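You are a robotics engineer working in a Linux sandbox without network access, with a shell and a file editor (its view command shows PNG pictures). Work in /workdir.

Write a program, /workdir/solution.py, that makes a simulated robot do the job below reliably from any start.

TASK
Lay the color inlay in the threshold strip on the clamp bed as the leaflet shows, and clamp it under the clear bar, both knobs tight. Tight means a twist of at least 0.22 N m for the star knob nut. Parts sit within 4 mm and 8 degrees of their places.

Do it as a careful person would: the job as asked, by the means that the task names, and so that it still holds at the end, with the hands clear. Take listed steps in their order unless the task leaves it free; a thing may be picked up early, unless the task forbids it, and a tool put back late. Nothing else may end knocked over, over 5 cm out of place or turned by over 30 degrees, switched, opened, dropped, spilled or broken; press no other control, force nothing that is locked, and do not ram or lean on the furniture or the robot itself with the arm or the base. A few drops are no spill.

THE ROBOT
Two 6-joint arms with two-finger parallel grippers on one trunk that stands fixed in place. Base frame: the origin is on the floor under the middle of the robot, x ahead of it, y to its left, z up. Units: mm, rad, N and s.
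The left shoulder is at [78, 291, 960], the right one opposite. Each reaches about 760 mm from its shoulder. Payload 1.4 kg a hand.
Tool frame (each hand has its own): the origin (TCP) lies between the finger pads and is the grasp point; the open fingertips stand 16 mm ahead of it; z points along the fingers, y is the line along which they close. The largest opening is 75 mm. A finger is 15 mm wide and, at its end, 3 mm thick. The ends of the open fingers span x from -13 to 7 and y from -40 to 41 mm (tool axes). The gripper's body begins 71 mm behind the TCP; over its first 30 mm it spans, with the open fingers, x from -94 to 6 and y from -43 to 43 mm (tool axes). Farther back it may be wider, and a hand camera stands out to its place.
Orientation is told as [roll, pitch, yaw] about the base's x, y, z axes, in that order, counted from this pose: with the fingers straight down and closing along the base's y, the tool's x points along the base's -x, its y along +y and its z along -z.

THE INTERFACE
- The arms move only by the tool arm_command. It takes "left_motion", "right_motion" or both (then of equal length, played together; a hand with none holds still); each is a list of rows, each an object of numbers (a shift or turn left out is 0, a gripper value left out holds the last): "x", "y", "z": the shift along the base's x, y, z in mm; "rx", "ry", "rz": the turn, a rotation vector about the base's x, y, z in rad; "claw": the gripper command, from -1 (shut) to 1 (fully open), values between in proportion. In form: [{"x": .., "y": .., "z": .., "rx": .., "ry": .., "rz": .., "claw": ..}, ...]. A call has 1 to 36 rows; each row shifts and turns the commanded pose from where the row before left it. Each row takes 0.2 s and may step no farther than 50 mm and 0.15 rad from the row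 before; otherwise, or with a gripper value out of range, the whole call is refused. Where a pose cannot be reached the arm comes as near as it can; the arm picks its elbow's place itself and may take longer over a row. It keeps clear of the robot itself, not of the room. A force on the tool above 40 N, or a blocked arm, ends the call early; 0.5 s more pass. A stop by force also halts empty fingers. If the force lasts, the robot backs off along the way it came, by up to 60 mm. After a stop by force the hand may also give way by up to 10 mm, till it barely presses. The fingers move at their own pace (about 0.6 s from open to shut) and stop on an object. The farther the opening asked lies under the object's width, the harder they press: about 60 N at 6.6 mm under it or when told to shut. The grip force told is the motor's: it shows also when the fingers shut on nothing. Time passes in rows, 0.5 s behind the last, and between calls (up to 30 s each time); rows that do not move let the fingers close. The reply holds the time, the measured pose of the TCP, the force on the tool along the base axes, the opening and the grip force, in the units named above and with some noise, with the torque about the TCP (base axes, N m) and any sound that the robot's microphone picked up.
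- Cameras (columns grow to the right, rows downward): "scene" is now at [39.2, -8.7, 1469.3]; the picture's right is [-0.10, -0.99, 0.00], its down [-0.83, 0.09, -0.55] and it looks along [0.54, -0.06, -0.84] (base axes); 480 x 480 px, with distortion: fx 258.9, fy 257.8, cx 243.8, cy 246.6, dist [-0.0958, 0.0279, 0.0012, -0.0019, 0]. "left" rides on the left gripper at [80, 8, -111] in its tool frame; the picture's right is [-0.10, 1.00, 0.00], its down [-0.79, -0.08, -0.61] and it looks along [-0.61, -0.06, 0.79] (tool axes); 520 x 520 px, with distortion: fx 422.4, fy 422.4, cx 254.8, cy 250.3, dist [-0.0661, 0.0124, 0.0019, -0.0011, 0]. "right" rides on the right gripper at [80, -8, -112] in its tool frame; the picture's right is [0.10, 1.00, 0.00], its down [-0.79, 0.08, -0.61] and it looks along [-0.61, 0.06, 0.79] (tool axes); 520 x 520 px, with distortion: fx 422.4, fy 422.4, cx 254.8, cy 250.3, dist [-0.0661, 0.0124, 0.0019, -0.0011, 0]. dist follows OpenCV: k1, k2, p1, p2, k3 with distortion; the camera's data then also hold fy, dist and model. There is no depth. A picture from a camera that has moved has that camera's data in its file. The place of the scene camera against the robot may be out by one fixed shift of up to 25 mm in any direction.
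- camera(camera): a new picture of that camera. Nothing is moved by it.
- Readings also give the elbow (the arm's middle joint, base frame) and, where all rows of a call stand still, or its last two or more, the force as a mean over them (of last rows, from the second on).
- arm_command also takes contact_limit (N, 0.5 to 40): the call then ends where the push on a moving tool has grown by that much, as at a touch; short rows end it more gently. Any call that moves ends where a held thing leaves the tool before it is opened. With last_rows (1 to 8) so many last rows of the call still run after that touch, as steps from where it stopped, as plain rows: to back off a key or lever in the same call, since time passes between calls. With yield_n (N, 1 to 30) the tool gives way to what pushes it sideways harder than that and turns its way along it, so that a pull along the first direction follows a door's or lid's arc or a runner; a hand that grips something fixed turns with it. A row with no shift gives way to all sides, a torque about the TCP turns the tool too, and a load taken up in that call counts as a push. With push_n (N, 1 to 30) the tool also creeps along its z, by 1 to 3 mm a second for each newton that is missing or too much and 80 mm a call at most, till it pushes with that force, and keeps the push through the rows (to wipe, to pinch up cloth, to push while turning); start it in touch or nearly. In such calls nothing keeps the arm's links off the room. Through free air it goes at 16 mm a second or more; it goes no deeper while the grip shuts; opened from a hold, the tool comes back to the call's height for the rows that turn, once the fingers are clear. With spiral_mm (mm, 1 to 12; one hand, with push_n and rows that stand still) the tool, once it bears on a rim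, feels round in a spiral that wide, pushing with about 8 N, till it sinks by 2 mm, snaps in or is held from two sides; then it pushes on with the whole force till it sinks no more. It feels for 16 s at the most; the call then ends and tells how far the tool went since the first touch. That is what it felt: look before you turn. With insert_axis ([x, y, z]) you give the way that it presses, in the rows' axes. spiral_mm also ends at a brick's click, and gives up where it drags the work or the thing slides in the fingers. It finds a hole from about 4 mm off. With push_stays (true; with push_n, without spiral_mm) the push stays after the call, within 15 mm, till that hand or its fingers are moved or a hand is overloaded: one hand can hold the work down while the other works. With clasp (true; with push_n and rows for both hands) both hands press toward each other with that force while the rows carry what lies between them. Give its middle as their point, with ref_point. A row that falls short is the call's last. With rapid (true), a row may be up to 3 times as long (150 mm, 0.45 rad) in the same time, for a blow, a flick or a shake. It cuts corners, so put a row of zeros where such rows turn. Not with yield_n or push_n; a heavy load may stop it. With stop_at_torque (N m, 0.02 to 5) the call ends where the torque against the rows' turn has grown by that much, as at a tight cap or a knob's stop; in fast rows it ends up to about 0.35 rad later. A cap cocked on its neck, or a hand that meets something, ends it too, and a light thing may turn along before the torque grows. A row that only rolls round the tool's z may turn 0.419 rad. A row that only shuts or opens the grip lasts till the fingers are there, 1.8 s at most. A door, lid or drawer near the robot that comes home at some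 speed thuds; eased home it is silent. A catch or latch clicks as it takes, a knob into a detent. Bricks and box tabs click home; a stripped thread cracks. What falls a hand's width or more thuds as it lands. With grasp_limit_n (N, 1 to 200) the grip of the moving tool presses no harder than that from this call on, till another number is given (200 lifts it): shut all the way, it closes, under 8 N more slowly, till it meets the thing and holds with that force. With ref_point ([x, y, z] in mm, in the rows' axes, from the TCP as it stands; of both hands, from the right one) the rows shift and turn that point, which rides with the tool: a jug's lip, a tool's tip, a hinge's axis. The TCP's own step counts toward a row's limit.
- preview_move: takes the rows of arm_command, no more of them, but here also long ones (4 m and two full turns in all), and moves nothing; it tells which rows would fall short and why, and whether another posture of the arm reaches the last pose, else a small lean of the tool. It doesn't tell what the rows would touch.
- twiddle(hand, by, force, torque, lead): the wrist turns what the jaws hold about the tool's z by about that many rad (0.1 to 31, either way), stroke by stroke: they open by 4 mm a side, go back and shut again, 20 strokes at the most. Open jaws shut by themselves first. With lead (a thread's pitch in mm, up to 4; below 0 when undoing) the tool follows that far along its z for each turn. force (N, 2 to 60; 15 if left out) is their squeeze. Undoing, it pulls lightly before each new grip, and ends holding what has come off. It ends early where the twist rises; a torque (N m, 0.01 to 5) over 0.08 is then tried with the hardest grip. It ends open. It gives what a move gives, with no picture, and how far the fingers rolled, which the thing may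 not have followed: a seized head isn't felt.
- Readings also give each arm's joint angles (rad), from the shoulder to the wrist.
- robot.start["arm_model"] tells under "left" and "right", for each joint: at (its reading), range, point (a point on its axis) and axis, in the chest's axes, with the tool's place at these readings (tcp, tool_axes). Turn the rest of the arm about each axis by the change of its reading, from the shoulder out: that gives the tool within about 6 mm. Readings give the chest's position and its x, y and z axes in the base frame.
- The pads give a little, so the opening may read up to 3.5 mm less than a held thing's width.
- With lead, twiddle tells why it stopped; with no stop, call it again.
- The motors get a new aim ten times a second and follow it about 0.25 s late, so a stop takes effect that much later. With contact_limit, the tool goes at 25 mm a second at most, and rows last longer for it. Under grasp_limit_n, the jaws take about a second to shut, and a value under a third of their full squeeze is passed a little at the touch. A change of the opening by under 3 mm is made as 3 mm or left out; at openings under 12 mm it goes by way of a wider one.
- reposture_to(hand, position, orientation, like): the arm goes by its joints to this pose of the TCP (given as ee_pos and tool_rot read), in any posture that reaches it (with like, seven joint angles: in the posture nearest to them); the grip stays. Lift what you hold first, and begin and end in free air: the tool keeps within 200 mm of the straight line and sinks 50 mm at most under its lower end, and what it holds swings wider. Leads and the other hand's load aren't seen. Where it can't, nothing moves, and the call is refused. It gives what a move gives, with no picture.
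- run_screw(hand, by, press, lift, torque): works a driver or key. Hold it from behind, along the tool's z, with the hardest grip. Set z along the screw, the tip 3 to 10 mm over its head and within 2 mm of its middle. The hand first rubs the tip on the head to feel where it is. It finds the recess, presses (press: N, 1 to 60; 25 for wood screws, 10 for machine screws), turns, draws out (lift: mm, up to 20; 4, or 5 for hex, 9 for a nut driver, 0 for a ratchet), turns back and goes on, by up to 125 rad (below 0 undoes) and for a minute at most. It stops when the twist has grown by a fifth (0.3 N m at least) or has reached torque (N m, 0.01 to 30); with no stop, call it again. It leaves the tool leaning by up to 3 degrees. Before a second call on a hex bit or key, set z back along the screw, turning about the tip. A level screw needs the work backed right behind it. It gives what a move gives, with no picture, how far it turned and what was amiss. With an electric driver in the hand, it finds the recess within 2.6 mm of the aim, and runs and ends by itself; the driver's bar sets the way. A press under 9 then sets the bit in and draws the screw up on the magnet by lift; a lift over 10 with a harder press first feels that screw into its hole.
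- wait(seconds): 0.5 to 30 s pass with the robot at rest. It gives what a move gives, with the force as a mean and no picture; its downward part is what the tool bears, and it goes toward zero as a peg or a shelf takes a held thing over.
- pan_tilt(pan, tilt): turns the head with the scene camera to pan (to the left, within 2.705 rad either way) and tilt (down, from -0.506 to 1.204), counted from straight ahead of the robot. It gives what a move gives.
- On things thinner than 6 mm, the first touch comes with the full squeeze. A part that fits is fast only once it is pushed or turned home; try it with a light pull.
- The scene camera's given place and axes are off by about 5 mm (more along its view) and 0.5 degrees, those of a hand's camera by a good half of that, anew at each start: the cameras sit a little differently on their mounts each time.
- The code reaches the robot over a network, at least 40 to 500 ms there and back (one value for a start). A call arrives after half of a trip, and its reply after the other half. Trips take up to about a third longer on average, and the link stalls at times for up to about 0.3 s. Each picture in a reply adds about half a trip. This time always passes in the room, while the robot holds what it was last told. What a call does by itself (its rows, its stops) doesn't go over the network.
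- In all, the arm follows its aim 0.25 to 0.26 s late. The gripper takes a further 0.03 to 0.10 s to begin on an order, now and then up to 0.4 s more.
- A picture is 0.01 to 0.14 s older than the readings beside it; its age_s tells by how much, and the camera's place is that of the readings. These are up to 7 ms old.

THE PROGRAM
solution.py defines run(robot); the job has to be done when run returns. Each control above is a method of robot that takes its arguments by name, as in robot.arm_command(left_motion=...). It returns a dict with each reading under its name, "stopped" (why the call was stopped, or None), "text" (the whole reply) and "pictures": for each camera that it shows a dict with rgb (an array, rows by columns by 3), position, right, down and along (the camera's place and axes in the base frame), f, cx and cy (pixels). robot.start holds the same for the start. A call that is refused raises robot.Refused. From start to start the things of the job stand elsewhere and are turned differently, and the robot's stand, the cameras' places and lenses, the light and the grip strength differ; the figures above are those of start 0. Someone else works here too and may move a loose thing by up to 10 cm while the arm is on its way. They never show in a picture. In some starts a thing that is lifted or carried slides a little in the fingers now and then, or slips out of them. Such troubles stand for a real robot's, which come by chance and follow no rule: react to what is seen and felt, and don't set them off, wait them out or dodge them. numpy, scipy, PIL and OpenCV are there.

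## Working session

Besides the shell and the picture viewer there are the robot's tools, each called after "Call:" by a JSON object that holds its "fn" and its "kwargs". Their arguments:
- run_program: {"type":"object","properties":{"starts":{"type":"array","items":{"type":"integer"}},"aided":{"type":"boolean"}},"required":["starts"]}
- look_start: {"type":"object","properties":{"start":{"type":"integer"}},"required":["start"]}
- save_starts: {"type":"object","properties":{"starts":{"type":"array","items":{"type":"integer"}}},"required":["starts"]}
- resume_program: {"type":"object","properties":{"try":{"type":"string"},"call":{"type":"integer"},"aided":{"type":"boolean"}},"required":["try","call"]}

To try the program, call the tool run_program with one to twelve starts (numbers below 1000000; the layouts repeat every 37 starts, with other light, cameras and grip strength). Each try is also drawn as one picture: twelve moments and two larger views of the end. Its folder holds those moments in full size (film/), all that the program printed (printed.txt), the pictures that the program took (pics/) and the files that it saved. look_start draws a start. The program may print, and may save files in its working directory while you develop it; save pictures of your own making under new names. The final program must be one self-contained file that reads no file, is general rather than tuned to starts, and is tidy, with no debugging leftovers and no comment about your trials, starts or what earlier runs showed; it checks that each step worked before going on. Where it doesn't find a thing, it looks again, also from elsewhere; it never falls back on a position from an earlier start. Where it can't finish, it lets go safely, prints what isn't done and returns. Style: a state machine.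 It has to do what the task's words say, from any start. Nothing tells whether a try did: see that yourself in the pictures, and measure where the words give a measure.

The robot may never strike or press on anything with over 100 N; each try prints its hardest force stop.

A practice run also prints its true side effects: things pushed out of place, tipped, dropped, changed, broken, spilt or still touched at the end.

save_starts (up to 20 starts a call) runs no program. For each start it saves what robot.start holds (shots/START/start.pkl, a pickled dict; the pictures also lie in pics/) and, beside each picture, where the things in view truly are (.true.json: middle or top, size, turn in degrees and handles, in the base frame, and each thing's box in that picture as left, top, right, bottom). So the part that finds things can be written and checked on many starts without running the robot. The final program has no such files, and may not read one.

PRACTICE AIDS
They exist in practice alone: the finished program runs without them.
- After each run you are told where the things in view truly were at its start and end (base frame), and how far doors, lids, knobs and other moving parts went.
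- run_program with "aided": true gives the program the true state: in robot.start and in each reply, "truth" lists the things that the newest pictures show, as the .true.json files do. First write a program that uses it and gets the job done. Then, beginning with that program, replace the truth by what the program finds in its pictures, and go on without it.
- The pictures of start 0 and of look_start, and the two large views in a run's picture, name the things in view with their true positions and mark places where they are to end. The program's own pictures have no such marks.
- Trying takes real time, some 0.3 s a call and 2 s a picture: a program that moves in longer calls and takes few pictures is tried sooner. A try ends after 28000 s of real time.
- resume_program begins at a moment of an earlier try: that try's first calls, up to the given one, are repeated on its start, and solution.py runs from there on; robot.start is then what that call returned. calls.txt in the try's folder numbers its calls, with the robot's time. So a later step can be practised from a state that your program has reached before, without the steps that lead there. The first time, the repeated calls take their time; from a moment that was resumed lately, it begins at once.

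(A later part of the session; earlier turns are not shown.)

```bash
cd /workdir && cat src/60_bench.py src/70_plan.py
```

```text
# ----------------------------------------------------------------- the bench

PARKED = np.array([-0.85, 0.08, 1.65, 1.35, math.pi / 2, -0.5])
FIRST_LOOKS = [((0, -20, 10), 430, 0, 0.3), ((0, -100, 10), 260, -1.2, 0.2), ((0, -100, 10), 250, 1.6, 0.5),
               ((-130, -40, 0), 380, 0, 0), ((130, -70, 0), 380, 0, 0.3), ((-110, -330, 0), 380, 0, 0),
               ((60, -330, 0), 380, 0, 0.1)]
SIGHT_LINE = unit([0.0, -0.28, 1.0])
TABLE_TOP = Solid(box(3000, 3000, -100, TABLE), 1e3)
LEAFLET = Solid([(x, y, z) for x, z in ((238, TABLE), (290, 280), (500, 280), (500, TABLE)) for y in (-330, 330)], 1e3)
TUB = Solid(np.add(box(240, 200, TABLE, 70), (175, 558, 0)), 1e3)
STUD_ROOM = [Solid(np.add(box(12, 12, 0, STUD_TOP), (0, y, 0)), 1e3) for y in (STUD_PLACE, -STUD_PLACE)]
FIXED = [(solid, np.eye(4)) for solid in (TABLE_TOP, LEAFLET, TUB, BOARD, BED, *STUD_ROOM)]


def finger_points(opening):
    points = []
    for z in (FINGER_LENGTH, 12, 6, 0, -7, -15, -25, -36, -54):
        far = np.interp(z, (-54, -36, 12.4, FINGER_LENGTH), (-68, -51, -7.5, -6.5))
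        thick = np.interp(z, (-54, -12, 13, FINGER_LENGTH), (25, 7.6, 3.3, 2.6))
        points += [(x, y, z) for x in np.linspace(far, 6, int((6 - far) / 9) + 2) for y in (0, thick)]
    return np.vstack(both_fingers(points, opening))


def hand_points(arm, opening):
    """Points on the hand's surface, in the tool frame."""
    body = np.stack(grid(np.linspace(-94, 6, 10), np.linspace(-43, 43, 9), [-71]), axis=1)
    wrist = np.stack(grid([-96, -44, 8], [-48, 0, 48], [-101, -150, -200]), axis=1)
    camera = apply(arm.mount, np.stack(grid([-22, 0, 22], [-22, 0, 22], [4, -40]), axis=1))
    return np.vstack([finger_points(opening), body, wrist, camera])


def clearance(poses, points, obstacles):
    """For each pose of a cloud of points, its least distance from the obstacles."""
    cloud = apply(poses.reshape(-1, 4, 4), points)
    low, high = cloud.min(axis=(0, 1)) - 60, cloud.max(axis=(0, 1)) + 60
    least = np.full(len(cloud), 60.0)
    for solid, T in obstacles:
        corners = apply(T, solid.corners)
        if np.all(corners.max(axis=0) > low) and np.all(corners.min(axis=0) < high):
            planes = solid.planes @ inverse(T)
            gaps = (cloud @ planes[:, :3].T + planes[:, 3]).max(axis=2) - solid.fillet
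            least = np.minimum(least, gaps.min(axis=1))
    return least.reshape(poses.shape[:-2])


def redness(colour):
    return np.log((colour[..., 0] + 4) / (colour[..., 1] + 4))


def warmth(colour):
    return np.log((colour[..., 0] + 4) / (colour[..., 2] + 4))


class Bench:
    """The board with its bed and loose things, as far as they are known, and the arms over it."""

    def __init__(self, robot):
        self.robot = robot
        self.arms = [Arm(robot, "left"), Arm(robot, "right")]
        self.things = [Thing(kind) for kind in (STRIP, *PIECES, *PIECES, BAR, KNOB, KNOB)]
        self.bed_redness, self.wood = {}, {}

    def all_of(self, kind):
        return [thing for thing in self.things if thing.kind is kind]

    def bodies(self, without=()):
        return [(solid, thing.T) for thing in self.things for solid in thing.kind.solids
                if thing.T is not None and thing not in without]

    def obstacles(self, without=()):
        return FIXED + self.bodies(without)

    def fixture_outline(self, camera):
        least_red = self.bed_redness[camera]

        def bed(inside, outside):
            red = redness(inside)
            return logistic(15 * (red - least_red)) * logistic(20 * (red - redness(outside) - 0.12))

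        def board(inside, outside):
            return logistic(25 * (warmth(inside) - warmth(outside) - 0.12)) * logistic(15 * (least_red - redness(inside)))

        def outline(view, eye, reach):
            parts = [(BED, bed, 1.5), (BOARD, board, 3.0)]
            if reach < 5 and np.linalg.norm(eye) < 450:
                parts += [(solid, None, 1.5) for solid in PINS + STUDS]
            covers = self.covers()
            for solid, likeness, margin in parts:
                points, tangents, out, _ = edge_points(solid, eye)
                keep = view.is_free(view.project(points))
                others = [cover for cover in covers if cover[0] is not solid and (likeness or cover[0] is not BED)]
                keep[keep] = unhidden(points[keep], eye, others, margin, margin + 2)
                yield points[keep], tangents[keep], out[keep], likeness

        return outline

    def search_bed(self, view, camera, T, doubt):
        """Finds the bed from afar as the red patch of the right shape."""
        red = redness(cv2.blur(view.image, (3, 3))) * (view.image[..., 0] > 60)
        found = []
        for least_red in (0.22, 0.28, 0.34, 0.40, 0.46, 0.52):
            for blob in blobs(view, red > least_red, 600)[:3]:
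                start = T
                if camera == "scene":
                    start = pose(view.on_level([blob.middle], BOARD_HEIGHT)[0], T[:3, :3])
                rough, cost = blob.fit(BED.corners * 1.01, start, doubt)
                if cost < 60:
                    self.bed_redness[camera] = float(np.median(red[blob.mask > 0])) - 0.13
                    fit = fit_edges([view], rough, self.fixture_outline(camera), doubt, (6, 4, 2, 2), start)
                    found.append((fit.count, self.bed_redness[camera], fit))
        if not found or max(f[0] for f in found) < 80:
            return None
        _, self.bed_redness[camera], fit = max(found, key=lambda f: f[0])
        return fit

    def find_bed(self):
        """Places the robot against the bench with the head's camera."""
        for head in (None, (0.0, 0.95), (0.35, 0.9), (-0.35, 0.9), (0.0, 0.7)):
            if head:
                self.robot.pan_tilt(pan=head[0], tilt=head[1])
            view = View(self.robot.camera(camera="scene")["pictures"]["scene"])
            record(view, "scene")  #dbg
            fit = self.search_bed(view, "scene", np.eye(4), spread(40, 40, 15, 0.012, 0.012, 0.15))
            if fit and fit.share > 0.65:
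                log("bed", fit.T[:3, 3], np.degrees(heading(fit.T)), fit.share, fit.count, self.bed_redness)  #dbg
                place = pose([*fit.T[:2, 3], (fit.T[2, 3] + BOARD_HEIGHT) / 2], rot_z(heading(fit.T)))
                for arm in self.arms:
                    arm.model = Calibration(arm.side, inverse(place))
                return
        raise Setback("the clamp bed is not in sight")

    def survey(self):
        """Teaches each arm where it truly is, and finds the loose things."""
        for arm in self.arms:
            mount, share = find_mount(arm, self.robot.start["pictures"][arm.name])
            if share > 0.4:
                arm.mount = mount
            start = arm.q
            arm.sweep(lambda shares: between(start, PARKED, shares))
        self.find_bed()
        views = []
        for arm in self.arms:
            for (x, y, z), away, yaw, slant in FIRST_LOOKS:
                view = self.look_at(arm, (x, y * arm.side, z), away, yaw * arm.side, slant)
                if view is not None:
                    self.notice(view)
                    views.append(view)
        for kind in (STRIP, BAR):
            self.all_of(kind)[0].T = match_slab([view for view in views if view.wood is not None], kind, self.covers())
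        self.search(self.things, None, views, rounds=1)

    def look(self, arm):
        """A picture from the hand, its place pinned down by the bed and board where they show."""
        view = View(self.robot.camera(camera=arm.name)["pictures"][arm.name])
        arm.model.last_miss = np.eye(4)
        hide_fingers(view, arm)
        view.T = arm.tool @ arm.mount
        self.carry(arm)
        to_origin = np.eye(6)
        to_origin[:3, 3:] = np.cross(np.eye(3), arm.tool[:3, 3])
        doubt = 2 * to_origin @ arm.model.doubt(arm.q) @ to_origin.T
        if arm.name in self.bed_redness:
            fit = self.follow_bed(view, arm.name, doubt)
        else:
            fit = self.search_bed(view, arm.name, np.eye(4), doubt)
        view.pinned = fit is not None and fit.count >= 25 and fit.share > 0.55
        before = arm.tool  #dbg
        if view.pinned:
            view.T = inverse(fit.T) @ view.T
            arm.model.learn(arm.q, view.T @ inverse(arm.mount), to_origin.T @ fit.information @ to_origin)
            self.carry(arm)
        self.weigh_light(view, arm.name)
        log("look", len(VIEWS), arm.name, fit and (round(fit.share, 2), fit.count), "at", arm.tool[:3, 3], "moved", show(offset(arm.tool, before)))  #dbg
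        record(view, arm.name, arm)  #dbg
        return view

    def covers(self, without=()):
        return [(solid, np.eye(4)) for solid in (BED, *STUDS)] + self.bodies(without)

    def in_sight(self, view, points, without=()):
        seen = view.is_free(view.project(points))
        seen[seen] = unhidden(points[seen], view.T[:3, 3], self.covers(without), 2.0, 0.0)
        return seen

    def weigh_light(self, view, camera):
        """Takes the board's wood as the picture's measure of colour, or else that of the last picture."""
        pixels = view.project(BARE_WOOD[self.in_sight(view, BARE_WOOD)])
        if len(pixels) > 25:
            self.wood[camera] = np.median(hues(view.sample(pixels[None])[0]), axis=0)
        view.wood = self.wood.get(camera)

    def follow_bed(self, view, camera, doubt):
        """Finds the bed and the board near where the arm's model puts them."""
        point = view.on_level([(view.size[0] / 2, 150)], 0)[0]
        J = np.c_[np.eye(3), -np.cross(np.eye(3), point)]
        pixels = math.sqrt(np.trace(J @ doubt @ J.T)) * view.focal[0] / np.linalg.norm(point - view.T[:3, 3])
        fits = []
        for widen in (1, 2.5):
            reaches = narrowing(min(50, widen * max(10, 2 * pixels)))
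            fits.append(fit_edges([view], np.eye(4), self.fixture_outline(camera), doubt * widen ** 2, reaches))
            if fits[0].share > 0.85:
                break
        return fits[-1] if fits[-1].share > fits[0].share + 0.04 else fits[0]

    @staticmethod
    def carry(arm):
        if arm.held:
            arm.held.T = arm.tool @ arm.in_hand

    def moving_points(self, arm, opening=None):
        points = hand_points(arm, arm.opening if opening is None else opening)
        if arm.held:
            points = np.vstack([points, apply(arm.in_hand, arm.held.kind.surface)])
        return points

    def travel(self, arm, T, opening=None, step=42.0):
        """Goes to T through free air, by the joints, lifting the shoulder as far as things require."""
        start, (end, reachable) = arm.aim, arm.model.joints(T)
        if not reachable:
            raise Setback(f"the {arm.name} arm does not reach there")
        points, obstacles = self.moving_points(arm), self.obstacles([arm.held])

        def joints(shares, lift):
            q = between(start, end + arm.sag * bool(arm.held), logistic(9 * (shares - 0.5)) * 1.0225 - 0.01125 if lift else shares)
            q[:, 1] -= lift * np.sin(math.pi * shares) ** 0.7
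            return q

        shares, ways = np.linspace(0, 1, 25), []
        for lift in (0, 0.06, 0.12, 0.2, 0.3, 0.45):
            room = clearance(arm.model.tool(joints(shares, lift)), points, obstacles)
            wanted = np.minimum(22, np.minimum(room[0] + 90 * shares, room[-1] + 90 * (1 - shares)) - 4)
            ways.append((min(0, (room - wanted).min()), -lift))
            if ways[-1][0] == 0:
                break
        lift = -max(ways)[1]
        arm.sweep(lambda shares: joints(np.clip(shares, 0, 1), lift), step, opening)
        self.carry(arm)

    def park(self, arm):
        if abs(arm.q - PARKED).max() > 0.1:
            self.travel(arm, arm.model.tool(PARKED))

    def use(self, arm):
        """Clears the bench of the other arm."""
        self.park(self.other(arm))

    def other(self, arm):
        return self.arms[arm is self.arms[0]]

    def vantage(self, arm, point, away, yaw=None, slant=0.0, obstacles=()):
        """A pose from which the hand's camera has the point in clear sight, or None."""
        yaws, leans, ranges = grid(degrees(-180, 170, 10), degrees(-45, 30, 7.5), away * np.array([1, 1.2, 1.45]))
        R = attitude(yaws, leans)
        sight = R @ arm.mount[:3, :3] @ SIGHT_LINE
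        poses = pose(point - ranges[:, None] * sight - R @ arm.mount[:3, 3], R)
        q, reachable = arm.model.joints(poses)
        cost = 2 * abs(np.arccos(-sight[:, 2]) - slant) + 3 * (ranges / away - 1)
        cost += 0.25 * np.linalg.norm(q - arm.q, axis=1) if yaw is None else abs(wrap(yaws - yaw))
        points, obstacles = self.moving_points(arm), self.obstacles([arm.held]) + list(obstacles)
        for k in np.argsort(cost + 1e3 * ~reachable)[:min(80, reachable.sum())]:
            if clearance(poses[k], points, obstacles) > 25:
                return poses[k]
        return None

    def look_at(self, arm, point, away, yaw=None, slant=0.0):
        T = self.vantage(arm, np.array(point, float), away, yaw, slant)
        if T is None:
            return None
        self.use(arm)
        self.travel(arm, T)
        return self.look(arm)

    def notice(self, view, wanted=None):
        """Brings the small loose parts up to date with a picture; the wanted one is measured anew."""
        if view.wood is None:
            return
        spots = [(colour, pixel, view.on_level([pixel], 6)[0]) for colour, pixel in seeds(view)]
        loose = [thing for thing in self.things if thing.kind.radius < 50 and not thing.laid
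                 and thing not in (arm.held for arm in self.arms)]
        for thing in loose:
            if thing.T is None:
                continue
            colour, sight = thing.kind.colour, view.T[:3, 3] - thing.middle
            seeded = any(np.linalg.norm(point - thing.middle) < 30 for other, _, point in spots if other == colour)
            plain = sight[2] > 0.6 * np.linalg.norm(sight) and self.shows_whole(view, thing.kind, thing.T, [thing])
            if thing is wanted or plain and not seeded:
                spots.append((colour, view.project(thing.middle + 5 * UP), thing.middle))
                thing.forget()
        for colour, pixel, point in spots:
            missing = [thing for thing in loose if thing.T is None and thing.kind.colour == colour]
            if not missing or not self.in_sight(view, point[None])[0]:
                continue
            kinds = [kind for kind in (KNOB, *PIECES) if kind.colour == colour]
            worth, share, T, kind = max(((*match(view, kind, pixel), kind) for kind in kinds), key=lambda m: m[0])
            missing = [thing for thing in missing if thing.kind is kind]
            if missing and worth > 5 and share > 0.62 and self.shows_whole(view, kind, T):
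                thing = min(missing, key=lambda t: 150 if t.last_place is None else np.linalg.norm(t.last_place - point))
                thing.T = T
                log("  found", kind.name, worth, share, thing.middle, np.degrees(heading(T)), np.degrees(tilt(T)))  #dbg

    def shows_whole(self, view, kind, T, without=()):
        near = np.linalg.norm(T[:3, 3] - view.T[:3, 3]) < 500
        return near and self.in_sight(view, apply(T, kind.surface), without).mean() > 0.9

    def search(self, things, near=None, views=(), rounds=3):
        """Looks over the bench, outward from near and from ever other sides, till the things are found."""
        views = list(views)
        xs, ys = grid(np.arange(-200, 221, 30), np.arange(-480, 481, 30))
        cells = np.c_[xs, ys, 0 * xs + 3.0]
        cells = cells[clearance(pose(cells), np.zeros((1, 3)), [(BED, np.eye(4)), (TUB, np.eye(4))]) > 12]
        surround = np.array([(0, 0, 0), (22, 0, 0), (-22, 0, 0), (0, 22, 0), (0, -22, 0)])
        order = np.hypot(*((cells - (near if near is not None else (-20, 0, 0)))[:, :2] * (1, 0.6)).T)
        for away, slant, turn in ((400, 0.15, 0.0), (300, 0.45, 0.9), (260, 0.2, -0.9))[:rounds]:
            unseen, counted = np.ones(len(cells), bool), len(views) if turn else 0
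            while True:
                for view in views[counted:]:
                    free = view.is_free(view.project(cells[:, None] + surround)).all(axis=1)
                    unseen &= ~(free & (np.linalg.norm(cells - view.T[:3, 3], axis=1) < 1.2 * away))
                if len(views) > counted:
                    for thing in things:
                        if thing.T is None and thing.kind.radius > 50:
                            thing.T = match_slab([v for v in views[-8:] if v.wood is not None], thing.kind, self.covers())
                counted = len(views)
                if all(thing.T is not None for thing in things):
                    return
                if not unseen.any():
                    break
                first = np.argmin(order + 1e4 * ~unseen)
                group = unseen & (np.linalg.norm(cells - cells[first], axis=1) < 0.3 * away)
                unseen[first] = False
                point = cells[group].mean(axis=0)
                arm = self.nearest_arm(point)
                view = self.look_at(arm, point, away, turn * arm.side, slant)
                if view is not None:
                    self.notice(view)
                    views.append(view)

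    def nearest_arm(self, point):
        return min(self.arms, key=lambda arm: np.linalg.norm(apply(arm.model.base, shoulder(arm.side)) - point))


# ----------------------------------------------------------------- planning grips

LEANS = degrees(-48, 48, 6)
FINGER_PROFILE = np.array([(x, 0, z) for z in np.arange(FINGER_LENGTH, -20, -1.0)
                           for x in np.arange(6, np.interp(z, (-36, 12.4, 17), (-51, -7.5, -6.5)) - 0.1, -0.5)])
STAGE = [np.array((x, y, 0.0)) for x in (-122, -145, -98) for y in range(-180, 181, 45)]

Grips = collections.namedtuple("Grips", "T opening cost flush")
Plan = collections.namedtuple("Plan", "cost arm T opening flush")


def finger_end(lean):
    """The middle of what a leaning finger covers with its last 7 mm, at the height of its lowest point."""
    points = FINGER_PROFILE @ attitude(0, lean).T
    lowest = points[:, 2].min()
    covered = points[points[:, 2] < lowest + 7, 0]
    return (covered.min() + covered.max()) / 2, 0, lowest


FINGER_ENDS = np.array([finger_end(lean) for lean in LEANS])


def posture_cost(arm, poses):
    """Least for postures with the elbow bent, the wrist off its stops and a good view; infinite out of reach."""
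    q, reachable = arm.model.joints(poses)
    near_stop = np.maximum(0.25 - np.minimum(q - JOINT_LOW, JOINT_HIGH - q), 0).sum(axis=-1)
    cost = 3 * np.maximum(1.05 - q[..., 2], 0) + 2 * np.maximum(q[..., 2] - 2.4, 0) + 3 * near_stop
    grazing = np.maximum(0.7 + poses[..., 2, :3] @ unit(15 * UP - arm.mount[:3, 3]), 0)
    return np.where(reachable, cost + 4 * grazing + 2 * (1 + poses[..., 2, 2]), np.inf)


def grips(thing):
    """Hand poses that close on the thing where it lies, flush with its sides or somewhat askew."""
    kind, found = thing.kind, []
    cloud = apply(thing.T, kind.rim)
    for jaw in kind.jaws:
        x, y, z = thing.T[:3, :3] @ jaw.axis
        flip, lean, skew, slant, shift, depth = grid((1, -1), range(len(LEANS)), np.radians(jaw.skews),
                                                     np.radians((0, 10, -10, 20, -20)), jaw.shifts, (-1.2, 0.7, 3))
        roll = flip * np.arcsin(np.clip(z, -1, 1)) + slant
        bite = jaw.half_height + depth - 17 * abs(np.sin(slant))
        keep = (abs(roll) < 0.85) & (bite > 3) & ((skew == 0) & (slant == 0) | (shift == 0) | (kind.radius > 50))
        flip, lean, skew, slant, shift, depth, roll, bite = (a[keep] for a in (flip, lean, skew, slant, shift, depth, roll, bite))
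        level = pose(apply(thing.T, jaw.centre + np.outer(shift, (1, 0, 0))), rot_z(np.arctan2(-flip * x, flip * y) + skew) @ rot_x(roll))
        T = level @ pose(-FINGER_ENDS[lean] - np.outer(depth, UP), attitude(0, LEANS[lean]))
        local = apply(inverse(level), cloud[::2])
        width = 2 * np.where(abs(local[..., 0]) < 18, abs(local[..., 1]), 0).max(axis=1)
        cost = 3 * abs(skew) + 4 * abs(slant) + 0.3 * abs(np.minimum(bite, 9.5) - 6.75) + abs(shift) / 50 + (not jaw.fit_to_lay)
        found.append((T, np.minimum(width + 12, FULL_OPENING), cost, (abs(skew) < 0.15) & (slant == 0) & jaw.fit_to_lay))
    return Grips(*(np.concatenate(column) for column in zip(*found)))


def hand_room(arm, poses, openings, obstacles):
    """The least distance of the hand from the obstacles, for each pose and its opening."""
    room, openings = np.zeros(len(poses)), np.broadcast_to(np.ceil(np.divide(openings, 3)) * 3, len(poses))
    for opening in np.unique(openings):
        room[openings == opening] = clearance(poses[openings == opening], hand_points(arm, opening), obstacles)
    return room


def room_cost(room, least=0.8):
    return np.where(room > least, 0.5 * np.maximum(2.5 - room, 0), np.inf)


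def cheapest(cost, count):
    order = np.argsort(cost)[:count]
    return order[np.isfinite(cost[order])]


class Planner:
    """Chooses hands and grips that bring a thing to its goal, by way of the board's front if need be."""

    def __init__(self, bench, thing, goal):
        self.bench, self.thing, self.kind, self.goal = bench, thing, thing.kind, goal
        self.goals = goal @ pose(R=rot_z(np.arange(0, math.tau - 0.1, self.kind.period)))
        self.failed, self.onward = [], None

    def laying(self, arm, in_hand):
        """For each pose of the thing in the hand: the cost of laying it down at the goal, and which goal that is."""
        poses = self.goals[:, None] @ inverse(in_hand)
        cost = posture_cost(arm, poses)
        width = 2 * abs(apply(in_hand[0], self.kind.rim)[:, 1]).max() if self.kind is KNOB else 2 * self.kind.corners[:, 1].max()
        neighbours = [thing for thing in self.bench.things if thing.laid and thing.kind in PIECES and self.kind in PIECES]
        can = np.isfinite(cost)
        if can.any():
            obstacles = self.bench.obstacles([self.thing, *neighbours])
            cost[can] += room_cost(hand_room(arm, poses[can], min(width, 40 if self.kind is KNOB else 99) + 6, obstacles))
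        if neighbours and can.any():
            bodies = [(thing.kind.solids[0], thing.T) for thing in neighbours]
            cost[can] += 0.8 * np.clip(0.5 - clearance(poses[can], finger_points(PIECE_WIDTH - 4), bodies), 0, 2.5)
            cost[can] += room_cost(hand_room(arm, poses[can], PIECE_WIDTH + 6, bodies))
        return cost.min(axis=0), self.goals[cost.argmin(axis=0)]

    def stage_places(self):
        """Free places at the board's front, and the cost of going on from each at each heading."""
        yaws = degrees(0, 345, 15)
        poses = pose(np.array(STAGE)[:, None], rot_z(yaws))
        room = clearance(poses, self.kind.surface + 2 * UP, self.bench.bodies([self.thing]) + [(BED, np.eye(4))])
        cost = np.where(room > 14, np.maximum(45 - room, 0) / 15, np.inf)
        cost[off_board(apply(poses, self.kind.corners)).max(axis=-1) > -3] = np.inf
        if self.onward is None:
            upright = Thing(self.kind)
            upright.T = np.eye(4)
            options, self.onward = grips(upright), np.full(cost.shape, 8.0)
            use = options.flush & (options.T[:, 2, 2] < -0.8) & (options.cost < 1.2)
            for arm in self.bench.arms:
                laying = self.laying(arm, inverse(options.T[use]))[0] + options.cost[use]
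                for k in cheapest(laying, 24):
                    self.onward = np.minimum(self.onward, laying[k] + posture_cost(arm, poses @ options.T[use][k]))
        return cost + self.onward

    def staging(self, arm, in_hand):
        """For each pose of the thing in the hand: the cost of putting it down at the front, and the hand's pose for that."""
        places = self.stage_places()
        attitudes = attitude(*grid(degrees(-180, 165, 15), degrees(-42, 42, 14), degrees(-45, 45, 15)))
        best_cost, best_pose = np.full(len(in_hand), np.inf), np.zeros_like(in_hand)
        R = attitudes[:, None] @ in_hand[:, :3, :3]
        tip = np.arccos(np.clip(R[..., 2, 2], -1, 1))
        righting = rot_exp(unit(np.cross(R[..., 2], UP)) * np.where(tip < 0.2, tip, 0)[..., None])
        R, hand = righting @ R, righting @ attitudes[:, None]
        tip = np.where(tip < 0.2, 0, tip)
        turn = np.rint(np.degrees(np.arctan2(R[..., 1, 0] - R[..., 0, 1], R[..., 0, 0] + R[..., 1, 1])) / 15).astype(int) % 24
        under = (R[..., 2, :] @ self.kind.corners.T).min(axis=-1)
        grip = (R @ (inverse(in_hand)[:, :3, 3:] - self.kind.middle[:, None] * (1, ))) [..., 0]
        fall = np.maximum(1.5 - (grip[..., 2] + R[..., 2, :] @ self.kind.middle - under + (hand[..., 2, :] @ finger_points(40).T).min(axis=-1)), 0)
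        grip[..., 2] += R[..., 2, :] @ self.kind.middle - under + fall
        own = 4 * tip + 6 * logistic(10 * (tip - 0.85)) + 0.3 * fall
        for place in cheapest(places.min(axis=1), 6):
            reach = posture_cost(arm, pose(STAGE[place] + 15 * UP, attitudes))
            cost = own + reach[:, None] + places[place][turn]
            for _ in range(3):
                k, n = cost.argmin(axis=0), np.arange(len(in_hand))
                poses = pose(STAGE[place] + grip[k, n], hand[k, n])
                total = cost[k, n] - np.where(np.isfinite(cost[k, n]), reach[k], 0) + posture_cost(arm, poses)
                total += room_cost(hand_room(arm, poses, 45, self.bench.obstacles([self.thing])), 0.2)
                better = total < best_cost
                best_cost[better], best_pose[better] = total[better], poses[better]
                cost[k, n] = np.inf
        return best_cost, best_pose

    def pick(self, hovering=None):
        """The best grip on the thing where it lies, or None; a hand that hovers over it is preferred."""
        options, plans, candidates = grips(self.thing), [], []
        obstacles = self.bench.obstacles([self.thing])
        for arm in self.bench.arms:
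            cost = options.cost + posture_cost(arm, options.T)
            if hovering:
                cost += np.minimum(np.linalg.norm(offset(options.T, arm.tool)[:, 3:], axis=1), 1) if arm is hovering else 1
            for failed in self.failed:
                cost += 2.0 * (np.linalg.norm(offset(options.T, failed) * (0.03, 0.03, 0.03, 1, 1, 1), axis=1) < 0.4)
            some = cheapest(cost, 700)
            if len(some):
                cost[some] += room_cost(hand_room(arm, options.T[some], options.opening[some], obstacles))
                some = some[cheapest(cost[some], 700)]
                candidates.append((arm, some, cost))
                direct = some[options.flush[some]][:250]
                if len(direct):
                    total = cost[direct] + self.laying(arm, inverse(options.T[direct]) @ self.thing.T)[0]
                    plans.append((total.min(), arm, direct[total.argmin()], True))
        if min([plan[0] for plan in plans], default=np.inf) > 4:
            for arm, some, cost in candidates:
                some = some[:: 1 + len(some) // 90]
                if len(some):
                    total = 2.5 + cost[some] + self.staging(arm, inverse(options.T[some]) @ self.thing.T)[0]
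                    plans.append((total.min(), arm, some[total.argmin()], False))
        cost, arm, k, direct = min(plans, key=lambda plan: plan[0], default=(np.inf, None, None, False))
        return Plan(cost, arm, options.T[k], options.opening[k], direct) if np.isfinite(cost) else None
```

```bash
cd /workdir && cat src/55_find.py
```

```text
# ----------------------------------------------------------------- finding loose parts

BOARD_LOW, BOARD_HIGH = np.array([-175.0, -400.0]), np.array([135.0, 400.0])
ROOM_LOW, ROOM_HIGH = np.array([-225.0, -540.0]), np.array([245.0, 540.0])
BARE_WOOD = np.array([(x, y, 0) for x in range(-170, 131, 10) for y in range(-395, 396, 10) if abs(x) > 65 or abs(y) > 190])
TURNS = degrees(0, 337.5, 22.5)
MAP_CELL = 3.0


def off_board(points):
    """How far points lie outside the board's outline, below zero inside."""
    return np.maximum(BOARD_LOW - points[..., :2], points[..., :2] - BOARD_HIGH).max(axis=-1)


def nearest_edge(point):
    """The way out over the edge of the board that is nearest to the point."""
    k = np.argmax(np.r_[BOARD_LOW - point[:2], point[:2] - BOARD_HIGH])
    return np.eye(3)[k % 2] * (1 if k > 1 else -1)


def unrest(kind, T):
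    """By how many mm a pose fails to be one of rest on the board, on the table or leaning from one to the other."""
    cloud = apply(T, kind.rim)
    outside, z = off_board(cloud), cloud[..., 2]
    to_board = np.where(z < 0, np.maximum(outside, z), np.hypot(np.maximum(outside, 0), z)).min(axis=-1)
    to_table = z.min(axis=-1) - TABLE
    level = (T[..., None, 2, :3] * kind.rests[:, 2]).sum(-1).max(axis=-1) > 0.9995
    overhang = np.maximum(off_board(T[..., :3, 3] + T[..., :3, :3] @ kind.middle), 0)
    lying = np.minimum(np.hypot(to_board, overhang), np.hypot(to_table, np.minimum(to_board, 0)))
    return np.where(level, lying, np.hypot(to_board, to_table))


def lyings(kind, point, rests, yaws, tips):
    """Poses in which the kind might rest with its middle over the point."""
    outside = off_board(point)
    near = kind.radius + 12
    ways = [(0, 0.0)] * int(outside < near) + [(0, TABLE)] * int(outside > -near)
    ways += [(tip, TABLE) for tip in tips if abs(outside) < near]
    rest, yaw, way = grid(rests, yaws, range(len(ways)))
    tip, level = np.array(ways)[way].T
    R = rot_exp(np.outer(tip, np.cross(UP, nearest_edge(point)))) @ rot_z(yaw) @ kind.rests[rest]
    p = point - R @ kind.middle
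    p[:, 2] = level - (R[:, 2] @ kind.corners.T).min(axis=1)
    return pose(p, R), rest


class Patch:
    """Part of a picture at about a pixel a mm, with a map of the edges that face each way."""

    HALF = 50

    def __init__(self, view, kind, pixel):
        self.view, self.kind, self.pixel = view, kind, pixel
        self.ray = unit(view.T[:3, :3] @ view.rays([pixel])[0])
        self.scale = view.focal[0] / np.linalg.norm(view.on_level([pixel], 6)[0] - view.T[:3, 3])
        steps = np.arange(-self.HALF, self.HALF + 1.0)
        at = pixel + self.scale * np.stack(np.meshgrid(steps, steps), axis=-1)
        colours = view.sample(at, cv2.GaussianBlur(view.image, (0, 0), 0.6 * self.scale))
        self.free = view.is_free(at)
        self.like = kind.likeness(colours, view.wood).astype(np.float32)
        down, right = np.gradient(hues(colours) * (2, 2, 1), axis=(0, 1))
        self.maps = []
        for c, s in zip(np.cos(TURNS), np.sin(TURNS)):
            across, along = (np.linalg.norm(a * right + b * down, axis=-1) for a, b in ((c, s), (-s, c)))
            inside = np.roll(self.like, (round(2.6 * s), round(2.6 * c)), axis=(0, 1))
            edge = across - 0.7 * along
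            edge = np.clip(1.35 * edge / np.maximum(cv2.dilate(edge, np.ones((3, 3))), 0.13), 0, 1)
            self.maps.append(np.where(self.free, edge * inside, 0.45))
        self.maps = np.array(self.maps, np.float32)

    def aimed(self, T, rest, shifts):
        """The poses slid level so that their crowns show at the shifts from the patch's centre."""
        crown = apply(T, self.kind.crowns[rest][:, None])[:, 0]
        return shifted(T, self.view.on_level(self.pixel + self.scale * shifts, crown[:, 2]) - crown)

    def scores(self, T, shifts):
        """For each pose and shift: the worth of the outline that is found, and its share of the whole."""
        points, tangents, a, b, lengths = (np.vstack([getattr(solid, name) for solid in self.kind.edged])
                                           for name in ("points", "tangents", "face_a", "face_b", "lengths"))
        sight, up = -self.ray @ T[:, :3, :3], T[:, 2, :3]
        seen_a, seen_b = sight @ a.T > 0.1, sight @ b.T > 0.1
        at, ahead, out = ((self.view.project(apply(T, p)) - self.pixel) / self.scale
                          for p in (points, points + tangents, points + a + b))
        along = ahead - at
        weight = (seen_a | seen_b) * np.linalg.norm(along, axis=-1) * lengths[:, 0] / 4
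        weight *= np.where(np.minimum(up @ a.T, up @ b.T) < -0.7, 0.4, 1)
        weight *= np.where(seen_a & seen_b, np.clip(abs(up @ (a - b).T), 0.3, 1) ** 2, 1)
        if self.kind is KNOB:
            hub_end = (self.view.project(T[:, None, :3, 3]) - self.pixel) / self.scale
            weight *= (np.linalg.norm(at - hub_end, axis=-1) > HUB_RADIUS + 5) | (sight[:, 2:] > 0)
        across = along[..., ::-1] * (1, -1)
        across *= np.sign((across * (out - at)).sum(-1, keepdims=True))
        turn = np.rint(np.arctan2(across[..., 1], across[..., 0]) / TURNS[1]).astype(int) % len(TURNS)
        size, room = 2 * self.HALF + 1, self.HALF - abs(shifts).max()
        u, v = np.moveaxis(np.clip(np.rint(at), -room, room).astype(int) + self.HALF, -1, 0)
        cells = ((turn * size + v) * size + u)[..., None] + shifts @ (1, size)
        found = (weight[:, None].astype(np.float32) @ self.maps.ravel()[cells])[:, 0]
        whole = weight.sum(axis=1, keepdims=True)
        return found - 0.45 * whole, found / (whole + 1e-6)


def thing_outline(kind, T=None, covers=()):
    """The outline for fit_edges of a loose part, less what the covers hide of it near pose T."""

    def outline(view, eye, reach):
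        def alike(inside, outside):
            return kind.likeness(inside, view.wood)

        def tinted(inside, outside):
            return logistic(60 * (tint(hues(inside) - hues(outside)) - 0.03))

        for solid in kind.edged:
            points, tangents, out, _ = edge_points(solid, eye, creases=kind.colour is not None)
            keep = unhidden(points, eye, [(s, np.eye(4)) for s in kind.solids if s is not solid], 0.0, 1.0)
            keep &= unhidden(points, eye, [(s, inverse(T) @ place) for s, place in covers], 1.5, 3.5)
            yield points[keep], tangents[keep], out[keep], alike if kind.colour else tinted

    return outline


def unhidden(points, eye, covers, margin, lift):
    """Which points eye can see past the covers, once they are lifted a little toward it."""
    keep = np.ones(len(points), bool)
    lifted = points + lift * unit(eye - points)
    for solid, T in covers:
        back = inverse(T)
        keep &= ~solid.hides(apply(back, eye), apply(back, lifted), margin)
    return keep


def resting_doubt(kind, T, reach=3.0):
    """How far off a resting pose may be: little in height and tilt unless it leans."""
    tips = np.full(2, 0.003)
    if (kind.rests[:, 2] @ T[2, :3]).max() < 0.9995:
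        tips = 0.5 / kind.radius + 0.025 * abs(np.cross(UP, nearest_edge(T[:3, 3]))[:2])
    return spread(reach, reach, 0.3 + 10 * tips.max(), *tips, reach / kind.radius)


def match(view, kind, pixel):
    """The best resting pose of a small part near a pixel: its worth, the share of its outline found, the pose."""
    patch, point = Patch(view, kind, pixel), view.on_level([pixel], 6)[0]
    shifts = np.stack(grid(*[np.arange(-14, 15)] * 2), axis=1)
    shifts = shifts[(shifts.sum(axis=1) % 2 == 0) & (np.linalg.norm(shifts, axis=1) < 14.5)]
    best = (-math.inf, 0.0, None)
    for rests, yaws in (([0], np.arange(0, kind.period, 0.1)), (range(1, len(kind.rests)), degrees(0, 352.5, 7.5))):
        T, rest = lyings(kind, point, rests, yaws, degrees(14, 46, 4))
        T = patch.aimed(T, rest, np.zeros((len(T), 2)))
        misses = unrest(kind, T)
        likely = misses < max(4.5, misses.min() + 1)
        T, rest = T[likely], rest[likely]
        worth = patch.scores(T, shifts)[0]
        T = patch.aimed(T, rest, shifts[worth.argmax(axis=1)])
        worth = worth.max(axis=1) - np.maximum(unrest(kind, T) - 0.5, 0)
        for _ in range(4):
            k = worth.argmax()
            worth[(T[:, :3, :3] * T[k, :3, :3]).sum(axis=(1, 2)) > 2.9] -= 1.0
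            worth[k] = -math.inf
            fitted = fit_edges([view], T[k], thing_outline(kind), resting_doubt(kind, T[k]), (3, 2, 2)).T
            value, share = (float(a[0, 0]) for a in patch.scores(fitted[None], np.zeros((1, 2), int)))
            value -= max(unrest(kind, fitted) - 0.5, 0) + 1.5 * (rest[k] > 0)
            if kind is KNOB and abs(fitted[2, 2]) > 0.7:
                end = view.project(apply(fitted, lathe([(6, KNOB_HEIGHT * (fitted[2, 2] > 0))])))
                value -= 6 * abs(kind.likeness(view.sample(end[None]), view.wood).mean() - (fitted[2, 2] > 0))
            best = max(best, (value, share, fitted), key=lambda found: found[0])
        if best[1] > 0.8 and off_board(point) < -10:
            break
    return best


def seeds(view):
    """Even patches of the parts' colours, of about a part's size: pairs of colour and middle pixel."""
    smooth = hues(cv2.GaussianBlur(view.image, (0, 0), 1.0)) - view.wood
    names = list(HUES)
    label = np.argmin([(((smooth - HUES[name]) * HUE_WEIGHTS) ** 2).sum(-1) for name in names], axis=0)
    even = np.linalg.norm(np.gradient(smooth[..., 2]), axis=0) < 0.06
    masks = [(piece.colour, (label == names.index(piece.colour)) & even) for piece in PIECES]
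    dark = (label == names.index("black")).astype(np.uint8) & view.free
    hollows = np.zeros_like(dark)
    for contour in cv2.findContours(cv2.morphologyEx(dark, cv2.MORPH_OPEN, np.ones((2, 2), np.uint8)),
                                    cv2.RETR_EXTERNAL, cv2.CHAIN_APPROX_SIMPLE)[0]:
        if len(contour) > 8 and np.ptp(contour, axis=0).max() < 150:
            cv2.fillConvexPoly(hollows, cv2.convexHull(contour), 1)
    found = []
    for colour, mask in masks + [("black", hollows > dark)]:
        mask = cv2.morphologyEx(mask.astype(np.uint8) & view.free, cv2.MORPH_OPEN, np.ones((4, 4), np.uint8))
        _, _, stats, middles = cv2.connectedComponentsWithStats(mask, connectivity=4)
        for (_, _, width, height, area), pixel in zip(stats[1:], middles[1:]):
            point = view.on_level([pixel], 6)[0]
            size = np.linalg.norm(point - view.T[:3, 3]) / view.focal[0]
            inside = np.all(point[:2] > ROOM_LOW) and np.all(point[:2] < ROOM_HIGH)
            if inside and size < 1.25 and area * size ** 2 > 70 and max(width, height) * size < 70:
                found.append((-area, colour, pixel))
    return [(colour, pixel) for _, colour, pixel in sorted(found, key=lambda seed: seed[0])]


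def slab_map(views, kind):
    """A map of the bench from above: above zero where the long part's colour shows, below where it does not."""
    xs, ys = (np.arange(low, high, MAP_CELL) for low, high in zip(ROOM_LOW, ROOM_HIGH))
    cells = np.stack(np.meshgrid(xs, ys, 6.0, indexing="ij"), axis=-1)[:, :, 0]
    votes, weights = 0, 1e-3
    for view in views:
        pixels = view.project(cells)
        hue = hues(view.sample(pixels, cv2.blur(view.image, (3, 3)))) - view.wood
        if kind is BAR:
            shows = (tint(hue) > 0.045) & (tint(hue) < 0.22)
        else:
            shows = (np.linalg.norm((hue - HUES["white"])[..., :2], axis=-1) < 0.15) & (hue[..., 2] > 0.06)
            shows &= cells[..., 0] < BOARD_HIGH[0] + 60
        weight = view.is_free(pixels) * (400 / np.linalg.norm(cells - view.T[:3, 3], axis=-1)) ** 4
        votes, weights = votes + weight * (2.0 * shows - 1), weights + weight
    return (votes / weights).astype(np.float32)


def match_slab(views, kind, covers):
    """The resting pose of a long part that shows whole in the pictures taken together, or None."""
    chart, best = slab_map(views, kind), (0.0, None, None)
    sizes = [np.rint(np.add(kind.size[1::-1], rim) / MAP_CELL / 2).astype(int) * 2 + 1 for rim in (-8, 2, 20)]
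    for yaw in degrees(0, 177.5, 2.5):
        kernels = [np.zeros((129, 129), np.float32) for _ in sizes]
        for kernel, size in zip(kernels, sizes):
            corners = cv2.boxPoints(((64, 64), tuple(map(float, size - 1)), -math.degrees(yaw)))
            cv2.fillConvexPoly(kernel, np.int32(16 * corners), 1.0, shift=4)
        ring = kernels[2] - kernels[1]
        score = cv2.filter2D(chart, -1, kernels[0] / kernels[0].sum() - ring / ring.sum(), borderType=cv2.BORDER_CONSTANT)
        if score.max() > best[0]:
            best = (score.max(), yaw, ROOM_LOW + MAP_CELL * np.array(np.unravel_index(score.argmax(), score.shape)))
    log("slab", kind.name, best[0], best[1], best[2])  #dbg
    if best[0] < 0.9:
        return None
    return refit_slab(views, kind, pose([*best[2], 0], rot_z(best[1])), covers, 12, 0.4)


def refit_slab(views, kind, T, covers, reach, least_share):
    """Fits a long part near T in each way that it may rest there; None if it does not show there."""
    best = (least_share, None)
    for way in range(3):
        fitted = T
        for reaches in (narrowing(reach), (3, 2, 2)):
            poses = lyings(kind, apply(fitted, kind.middle), [0], [heading(fitted)], degrees(3, 45, 0.5))[0]
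            poses = poses[np.where(poses[:, 2, 2] < 0.9995, 2, poses[:, 2, 3] < -1) == way]
            if len(poses) == 0 or unrest(kind, poses).min() > 7:
                break
            fitted = poses[unrest(kind, poses).argmin()]
            fit = fit_edges(views, fitted, thing_outline(kind, fitted, covers), resting_doubt(kind, fitted, 6), reaches)
            fitted = fit.T
        else:
            log("  way", way, fit.share, fit.count, float(unrest(kind, fitted)), fitted[:3, 3], np.degrees(tilt(fitted)))  #dbg
            if fit.count > 30:
                best = max(best, (fit.share - 0.03 * unrest(kind, fitted), fitted), key=lambda found: found[0])
    return best[1]
```

```bash
cd /workdir && grep -v "move\|^look\|found" runs/016_start3/dbg.txt | cut -c1-170 | head -150
```

```text
STATE SURVEY None call 0 t=0
bed [514.4  -5.8 765.9] -0.19 0.92 546 {'scene': 0.24172192335128784}
slab strip 1.72 1.66 [-105.   39.]
  way 0 0.89 2926 0.95 [-105.2   37.1   -0.5] 0.23
slab bar 1.11 1.57 [102.   0.]
  way 0 0.97 1886 0.08 [100.3  -0.    0.3] 0.18
STATE CHOOSE None call 58 t=150
STATE FIND ('strip', 0) call 58 t=150
STATE TAKE ('strip', 0) call 58 t=150
plan strip right 1.02 True y-76 l24 r0 [-104.7   35.    23. ] 72.83
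  way 0 1.0 117 0.31 [-105.7   36.9    0.3] 0.02
plan strip right 1.06 True y-76 l24 r0 [-105.2   34.8   23.8] 72.82
     press [-0.2  0.7  0.5  0.  -0.  -0. ]
  at grip [-0.2  1.2  1.   0.  -0.  -0. ]
  closed 55.9 [-0.7  0.7  1.  -0.1  0.4 -0.4]
STATE LAY ('strip', 0) call 68 t=170
  over [ 0.5  0.2 13.3 -0.6  0.2  0.2]
     press [ 0.4  0.3 11.9  0.2 -0.2 -0.1]
  down [ 0.5  0.4  7.9  0.2 -0.2 -0.1]
STATE CHECK ('strip', 0) call 82 t=194
  inlay 0.5 63 [-0.4  0.   0.3 -0.  -0.  -0.2]
STATE CHOOSE ('strip', 0) call 83 t=194
STATE FIND ('black piece', 0) call 83 t=194
STATE TAKE ('black piece', 0) call 83 t=194
plan black piece left 0.33 True y-24 l6 r0 [-29.3 387.8  22.9] 41.6
plan black piece left 0.33 True y-24 l6 r0 [-32.4 387.8  22.9] 41.6
     press [-1.1  0.3 -2.3  0.2  0.1  0.1]
     press [-0.3 -0.7 -0.9 -0.2  0.  -0.2]
  at grip [-0.5 -0.8 -1.7 -0.1  0.  -0.1]
  closed 29.4 [-0.6 -0.7 -3.1 -0.1 -0.  -0.1]
STATE SHIFT ('black piece', 0) call 95 t=219
stage 0.7 y-150 l4 r-1 [-127.1  -48.2   19.5] 0.0
     press [ 0.   0.5  2.1  0.3  0.1 -0.2]
STATE FIND ('black piece', 0) call 106 t=245
STATE TAKE ('black piece', 0) call 106 t=245
plan black piece left 0.24 True y30 l-12 r0 [-129.1  -49.7   23.3] 41.6
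plan black piece left 0.24 True y30 l-12 r0 [-128.3  -50.5   23.2] 41.6
     press [ 0.7 -0.4  1.6 -0.  -0.3  0. ]
     press [-0.8  0.3 -0.2 -0.   0.2 -0. ]
  at grip [-0.3  0.3  0.6 -0.1 -0.  -0.1]
  closed 29.3 [-0.6  0.6 -0.4  0.   0.1 -0. ]
STATE LAY ('black piece', 0) call 118 t=270
  inlay 0.7 102 [-0.7 -1.5  0.7  0.1  0.   0.3]
     press [-0.3  0.1  8.5 -0.2 -0.3 -0. ]
  down [-1.   0.1  7.  -0.2  4.2 -0. ]
     press [-3.5  0.7  9.6  0.1  0.3 -0. ]
  wall [ 0.8  0.7  7.5  0.1  4.8 -0. ]
     press [-1.2  0.5  5.2 -0.   0.   0.3]
  level [-0.2  0.5  2.2 -0.   0.   0.3]
     press [ 0.5 -4.9  4.3 -0.6 -0.3 -0.3]
  slid [ 0.5 -1.9  2.3 -0.6 -0.3 -0.3]
STATE CHECK ('black piece', 0) call 138 t=314
  inlay 0.96 249 [ 1.2  1.5 -0.  -0.1 -0.  -0.3]
  lies 0.69 27 [-1.1  0.2  0.2  0.6 -0.4 -0.1]
STATE CHOOSE ('black piece', 0) call 139 t=314
STATE FIND ('black piece', 1) call 139 t=314
STATE TAKE ('black piece', 1) call 139 t=314
plan black piece right 0.1 True y49 l6 r0 [ -60.  -358.6   22.9] 41.6
plan black piece right 0.11 True y48 l6 r0 [ -60.2 -358.9   23. ] 41.6
     press [-0.   0.1  1.1 -0.   0.1  0.1]
  at grip [-0.  -0.5  1.7 -0.   0.1  0.1]
  closed 29.4 [-0.1 -0.4  1.3 -0.   0.1  0.2]
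STATE LAY ('black piece', 1) call 150 t=337
  inlay 0.81 91 [-0.1 -0.  -0.5 -0.  -0.   0. ]
     press [-0.3  0.1  3.3  0.1  0.1  0.1]
  down [ 0.4  0.1  1.8  0.1 -4.4  0.1]
     press [ 5.9  1.   4.2  0.3 -1.1  0.1]
  wall [ 1.6  1.1  2.1  0.2 -5.6  0.1]
     press [ 3.4  1.7  5.4  0.6 -1.4  0.2]
  level [ 2.4  1.7  2.4  0.6 -1.4  0.2]
     press [ 4.   2.4  4.7  0.5 -1.   0.4]
  slid [ 4.  -0.6  2.7  0.5 -1.   0.4]
STATE CHECK ('black piece', 1) call 165 t=374
  inlay 1.0 78 [-0.  -0.6 -0.  -0.  -0.   0. ]
  lies 0.47 24 [-0.2  1.7 -0.1 -1.3 -0.5 -1.6]
STATE CHOOSE ('black piece', 1) call 166 t=374
STATE FIND ('pink piece', 0) call 166 t=374
STATE TAKE ('pink piece', 0) call 166 t=374
plan pink piece left 0.48 True y-120 l12 r0 [-159.6  239.3   23.3] 41.6
plan pink piece left 0.49 True y-121 l12 r0 [-157.8  238.3   23.4] 41.6
     press [ 0.6 -1.1 -0.6  0.  -0.1 -0.2]
  at grip [ 0.9 -1.1 -0.3 -0.  -0.1 -0.2]
  closed 29.4 [ 1.2 -1.9 -0.3 -0.2 -0.1 -0.2]
STATE LAY ('pink piece', 0) call 178 t=401
  inlay 0.87 67 [ 0.2  0.3 -0.   0.1  0.  -0. ]
     press [ 0.9 -2.5 11.3 -1.  -0.2 -0. ]
  down [ 0.  -1.5  9.8 -0.9  4.3 -0.1]
  inlay 0.87 69 [ 0.1  0.  -0.1 -0.   0.  -0. ]
     press [ 0.9 -1.7 11.8 -0.7 -0.2 -0.1]
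  down [-0.  -0.7 10.2 -0.7  4.3 -0.1]
  inlay 0.83 67 [ 0.1 -0.   0.   0.   0.   0. ]
     press [ 0.3 -1.2 12.  -0.6 -0.1 -0.1]
  down [-0.6 -0.1 10.4 -0.6  4.4 -0.1]
SETBACK the pink piece does not go into the groove
STATE RECOVER ('pink piece', 0) call 210 t=467
stage 0.79 y-150 l11 r0 [-123.9  -46.    20. ] 0.0
     press [ 0.   0.4  2.3  0.3  0.1 -0. ]
STATE FIND ('pink piece', 0) call 222 t=500
STATE TAKE ('pink piece', 0) call 222 t=500
plan pink piece left 0.5 True y-150 l12 r0 [-122.6  -45.2   23.3] 41.6
plan pink piece left 0.51 True y-150 l12 r0 [-122.6  -45.1   23.3] 41.6
     press [-0.1  0.3  1.1 -0.1  0.2  0.1]
  at grip [-0.   0.5  0.7 -0.1  0.2  0.1]
  closed 29.4 [-0.   0.4  0.7 -0.1  0.   0.1]
STATE LAY ('pink piece', 0) call 233 t=518
  inlay 0.85 67 [-0.   0.  -0.  -0.   0.  -0.1]
     press [ 1.  -2.4 11.8 -0.9 -0.1 -0.1]
  down [ 0.4 -1.4 10.2 -0.9  4.4 -0.1]
  inlay 0.83 69 [-0. -0.  0.  0.  0.  0.]
     press [ 1.2 -1.4 11.9 -0.5 -0.5  0.1]
  down [ 0.6 -0.4 10.3 -0.5  4.   0.1]
  inlay 0.86 66 [ 0.  0. -0.  0. -0.  0.]
     press [ 1.1 -2.1 12.1 -0.6 -0.1 -0.1]
  down [ 0.5 -1.1 10.6 -0.6  4.4 -0.1]
SETBACK the pink piece does not go into the groove
STATE RECOVER ('pink piece', 0) call 263 t=575
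stage 0.54 y-150 l11 r-1 [-122.2  -45.2   23.5] 0.0
     press [ 0.2 -0.   2.3 -0.  -0.1 -0.1]
STATE FIND ('pink piece', 0) call 275 t=607
STATE TAKE ('pink piece', 0) call 275 t=607
plan pink piece left 0.5 True y-149 l12 r0 [-121.7  -46.9   23.4] 41.6
plan pink piece left 0.5 True y-149 l12 r0 [-121.7  -46.9   23.4] 41.6
     press [ 0.8 -1.4  1.8 -0.3 -0.1  0.1]
     press [ 0.6 -0.7  1.1 -0.1 -0.   0.1]
  at grip [ 1.8 -2.2  2.6 -0.3 -0.2  0. ]
  closed 29.4 [ 1.7 -2.2  1.6 -0.1 -0.2  0.2]
STATE LAY ('pink piece', 0) call 287 t=627
  inlay 0.85 67 [ 0. -0. -0. -0. -0.  0.]
     press [ 2.3 -2.  11.7 -0.9 -0.9  0.1]
  down [ 1.7 -1.  10.1 -0.9  3.6  0. ]
  inlay 0.86 68 [ 0. -0.  0.  0. -0. -0.]
     press [-0.1 -1.6 11.8 -1.  -0.2 -0.2]
  down [-0.7 -0.6 10.3 -1.   4.3 -0.2]
  inlay 0.85 72 [-0. -0.  0.  0.  0.  0.]
     press [ 1.1 -2.4 11.9 -1.1 -0.2 -0.1]
  down [ 0.4 -1.4 10.4 -1.1  4.3 -0.1]
SETBACK the pink piece does not go into the groove
STATE RECOVER ('pink piece', 0) call 320 t=688
stage 0.54 y-150 l11 r0 [-122.2  -45.1   23.1] 0.0
     press [-0.3  0.4  2.2 -0.1  0.1  0.2]
STATE FIND ('pink piece', 0) call 332 t=721
STATE TAKE ('pink piece', 0) call 332 t=721
plan pink piece left 0.5 True y-150 l12 r0 [-123.3  -45.    23.4] 41.6
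plan pink piece left 0.51 True y-150 l12 r0 [-123.2  -44.9   23.4] 41.6
     press [ 0.1  0.1  1.1 -0.2 -0.2 -0.1]
  at grip [ 0.4  0.2  1.3 -0.2 -0.2 -0. ]
  closed 29.4 [ 0.3  0.1  1.2 -0.2 -0.2 -0. ]
STATE LAY ('pink piece', 0) call 342 t=738
  inlay 0.84 66 [ 0.   0.   0.1 -0.  -0.  -0. ]
     press [ 0.6 -1.6 11.5 -0.6 -0.4 -0.1]
```

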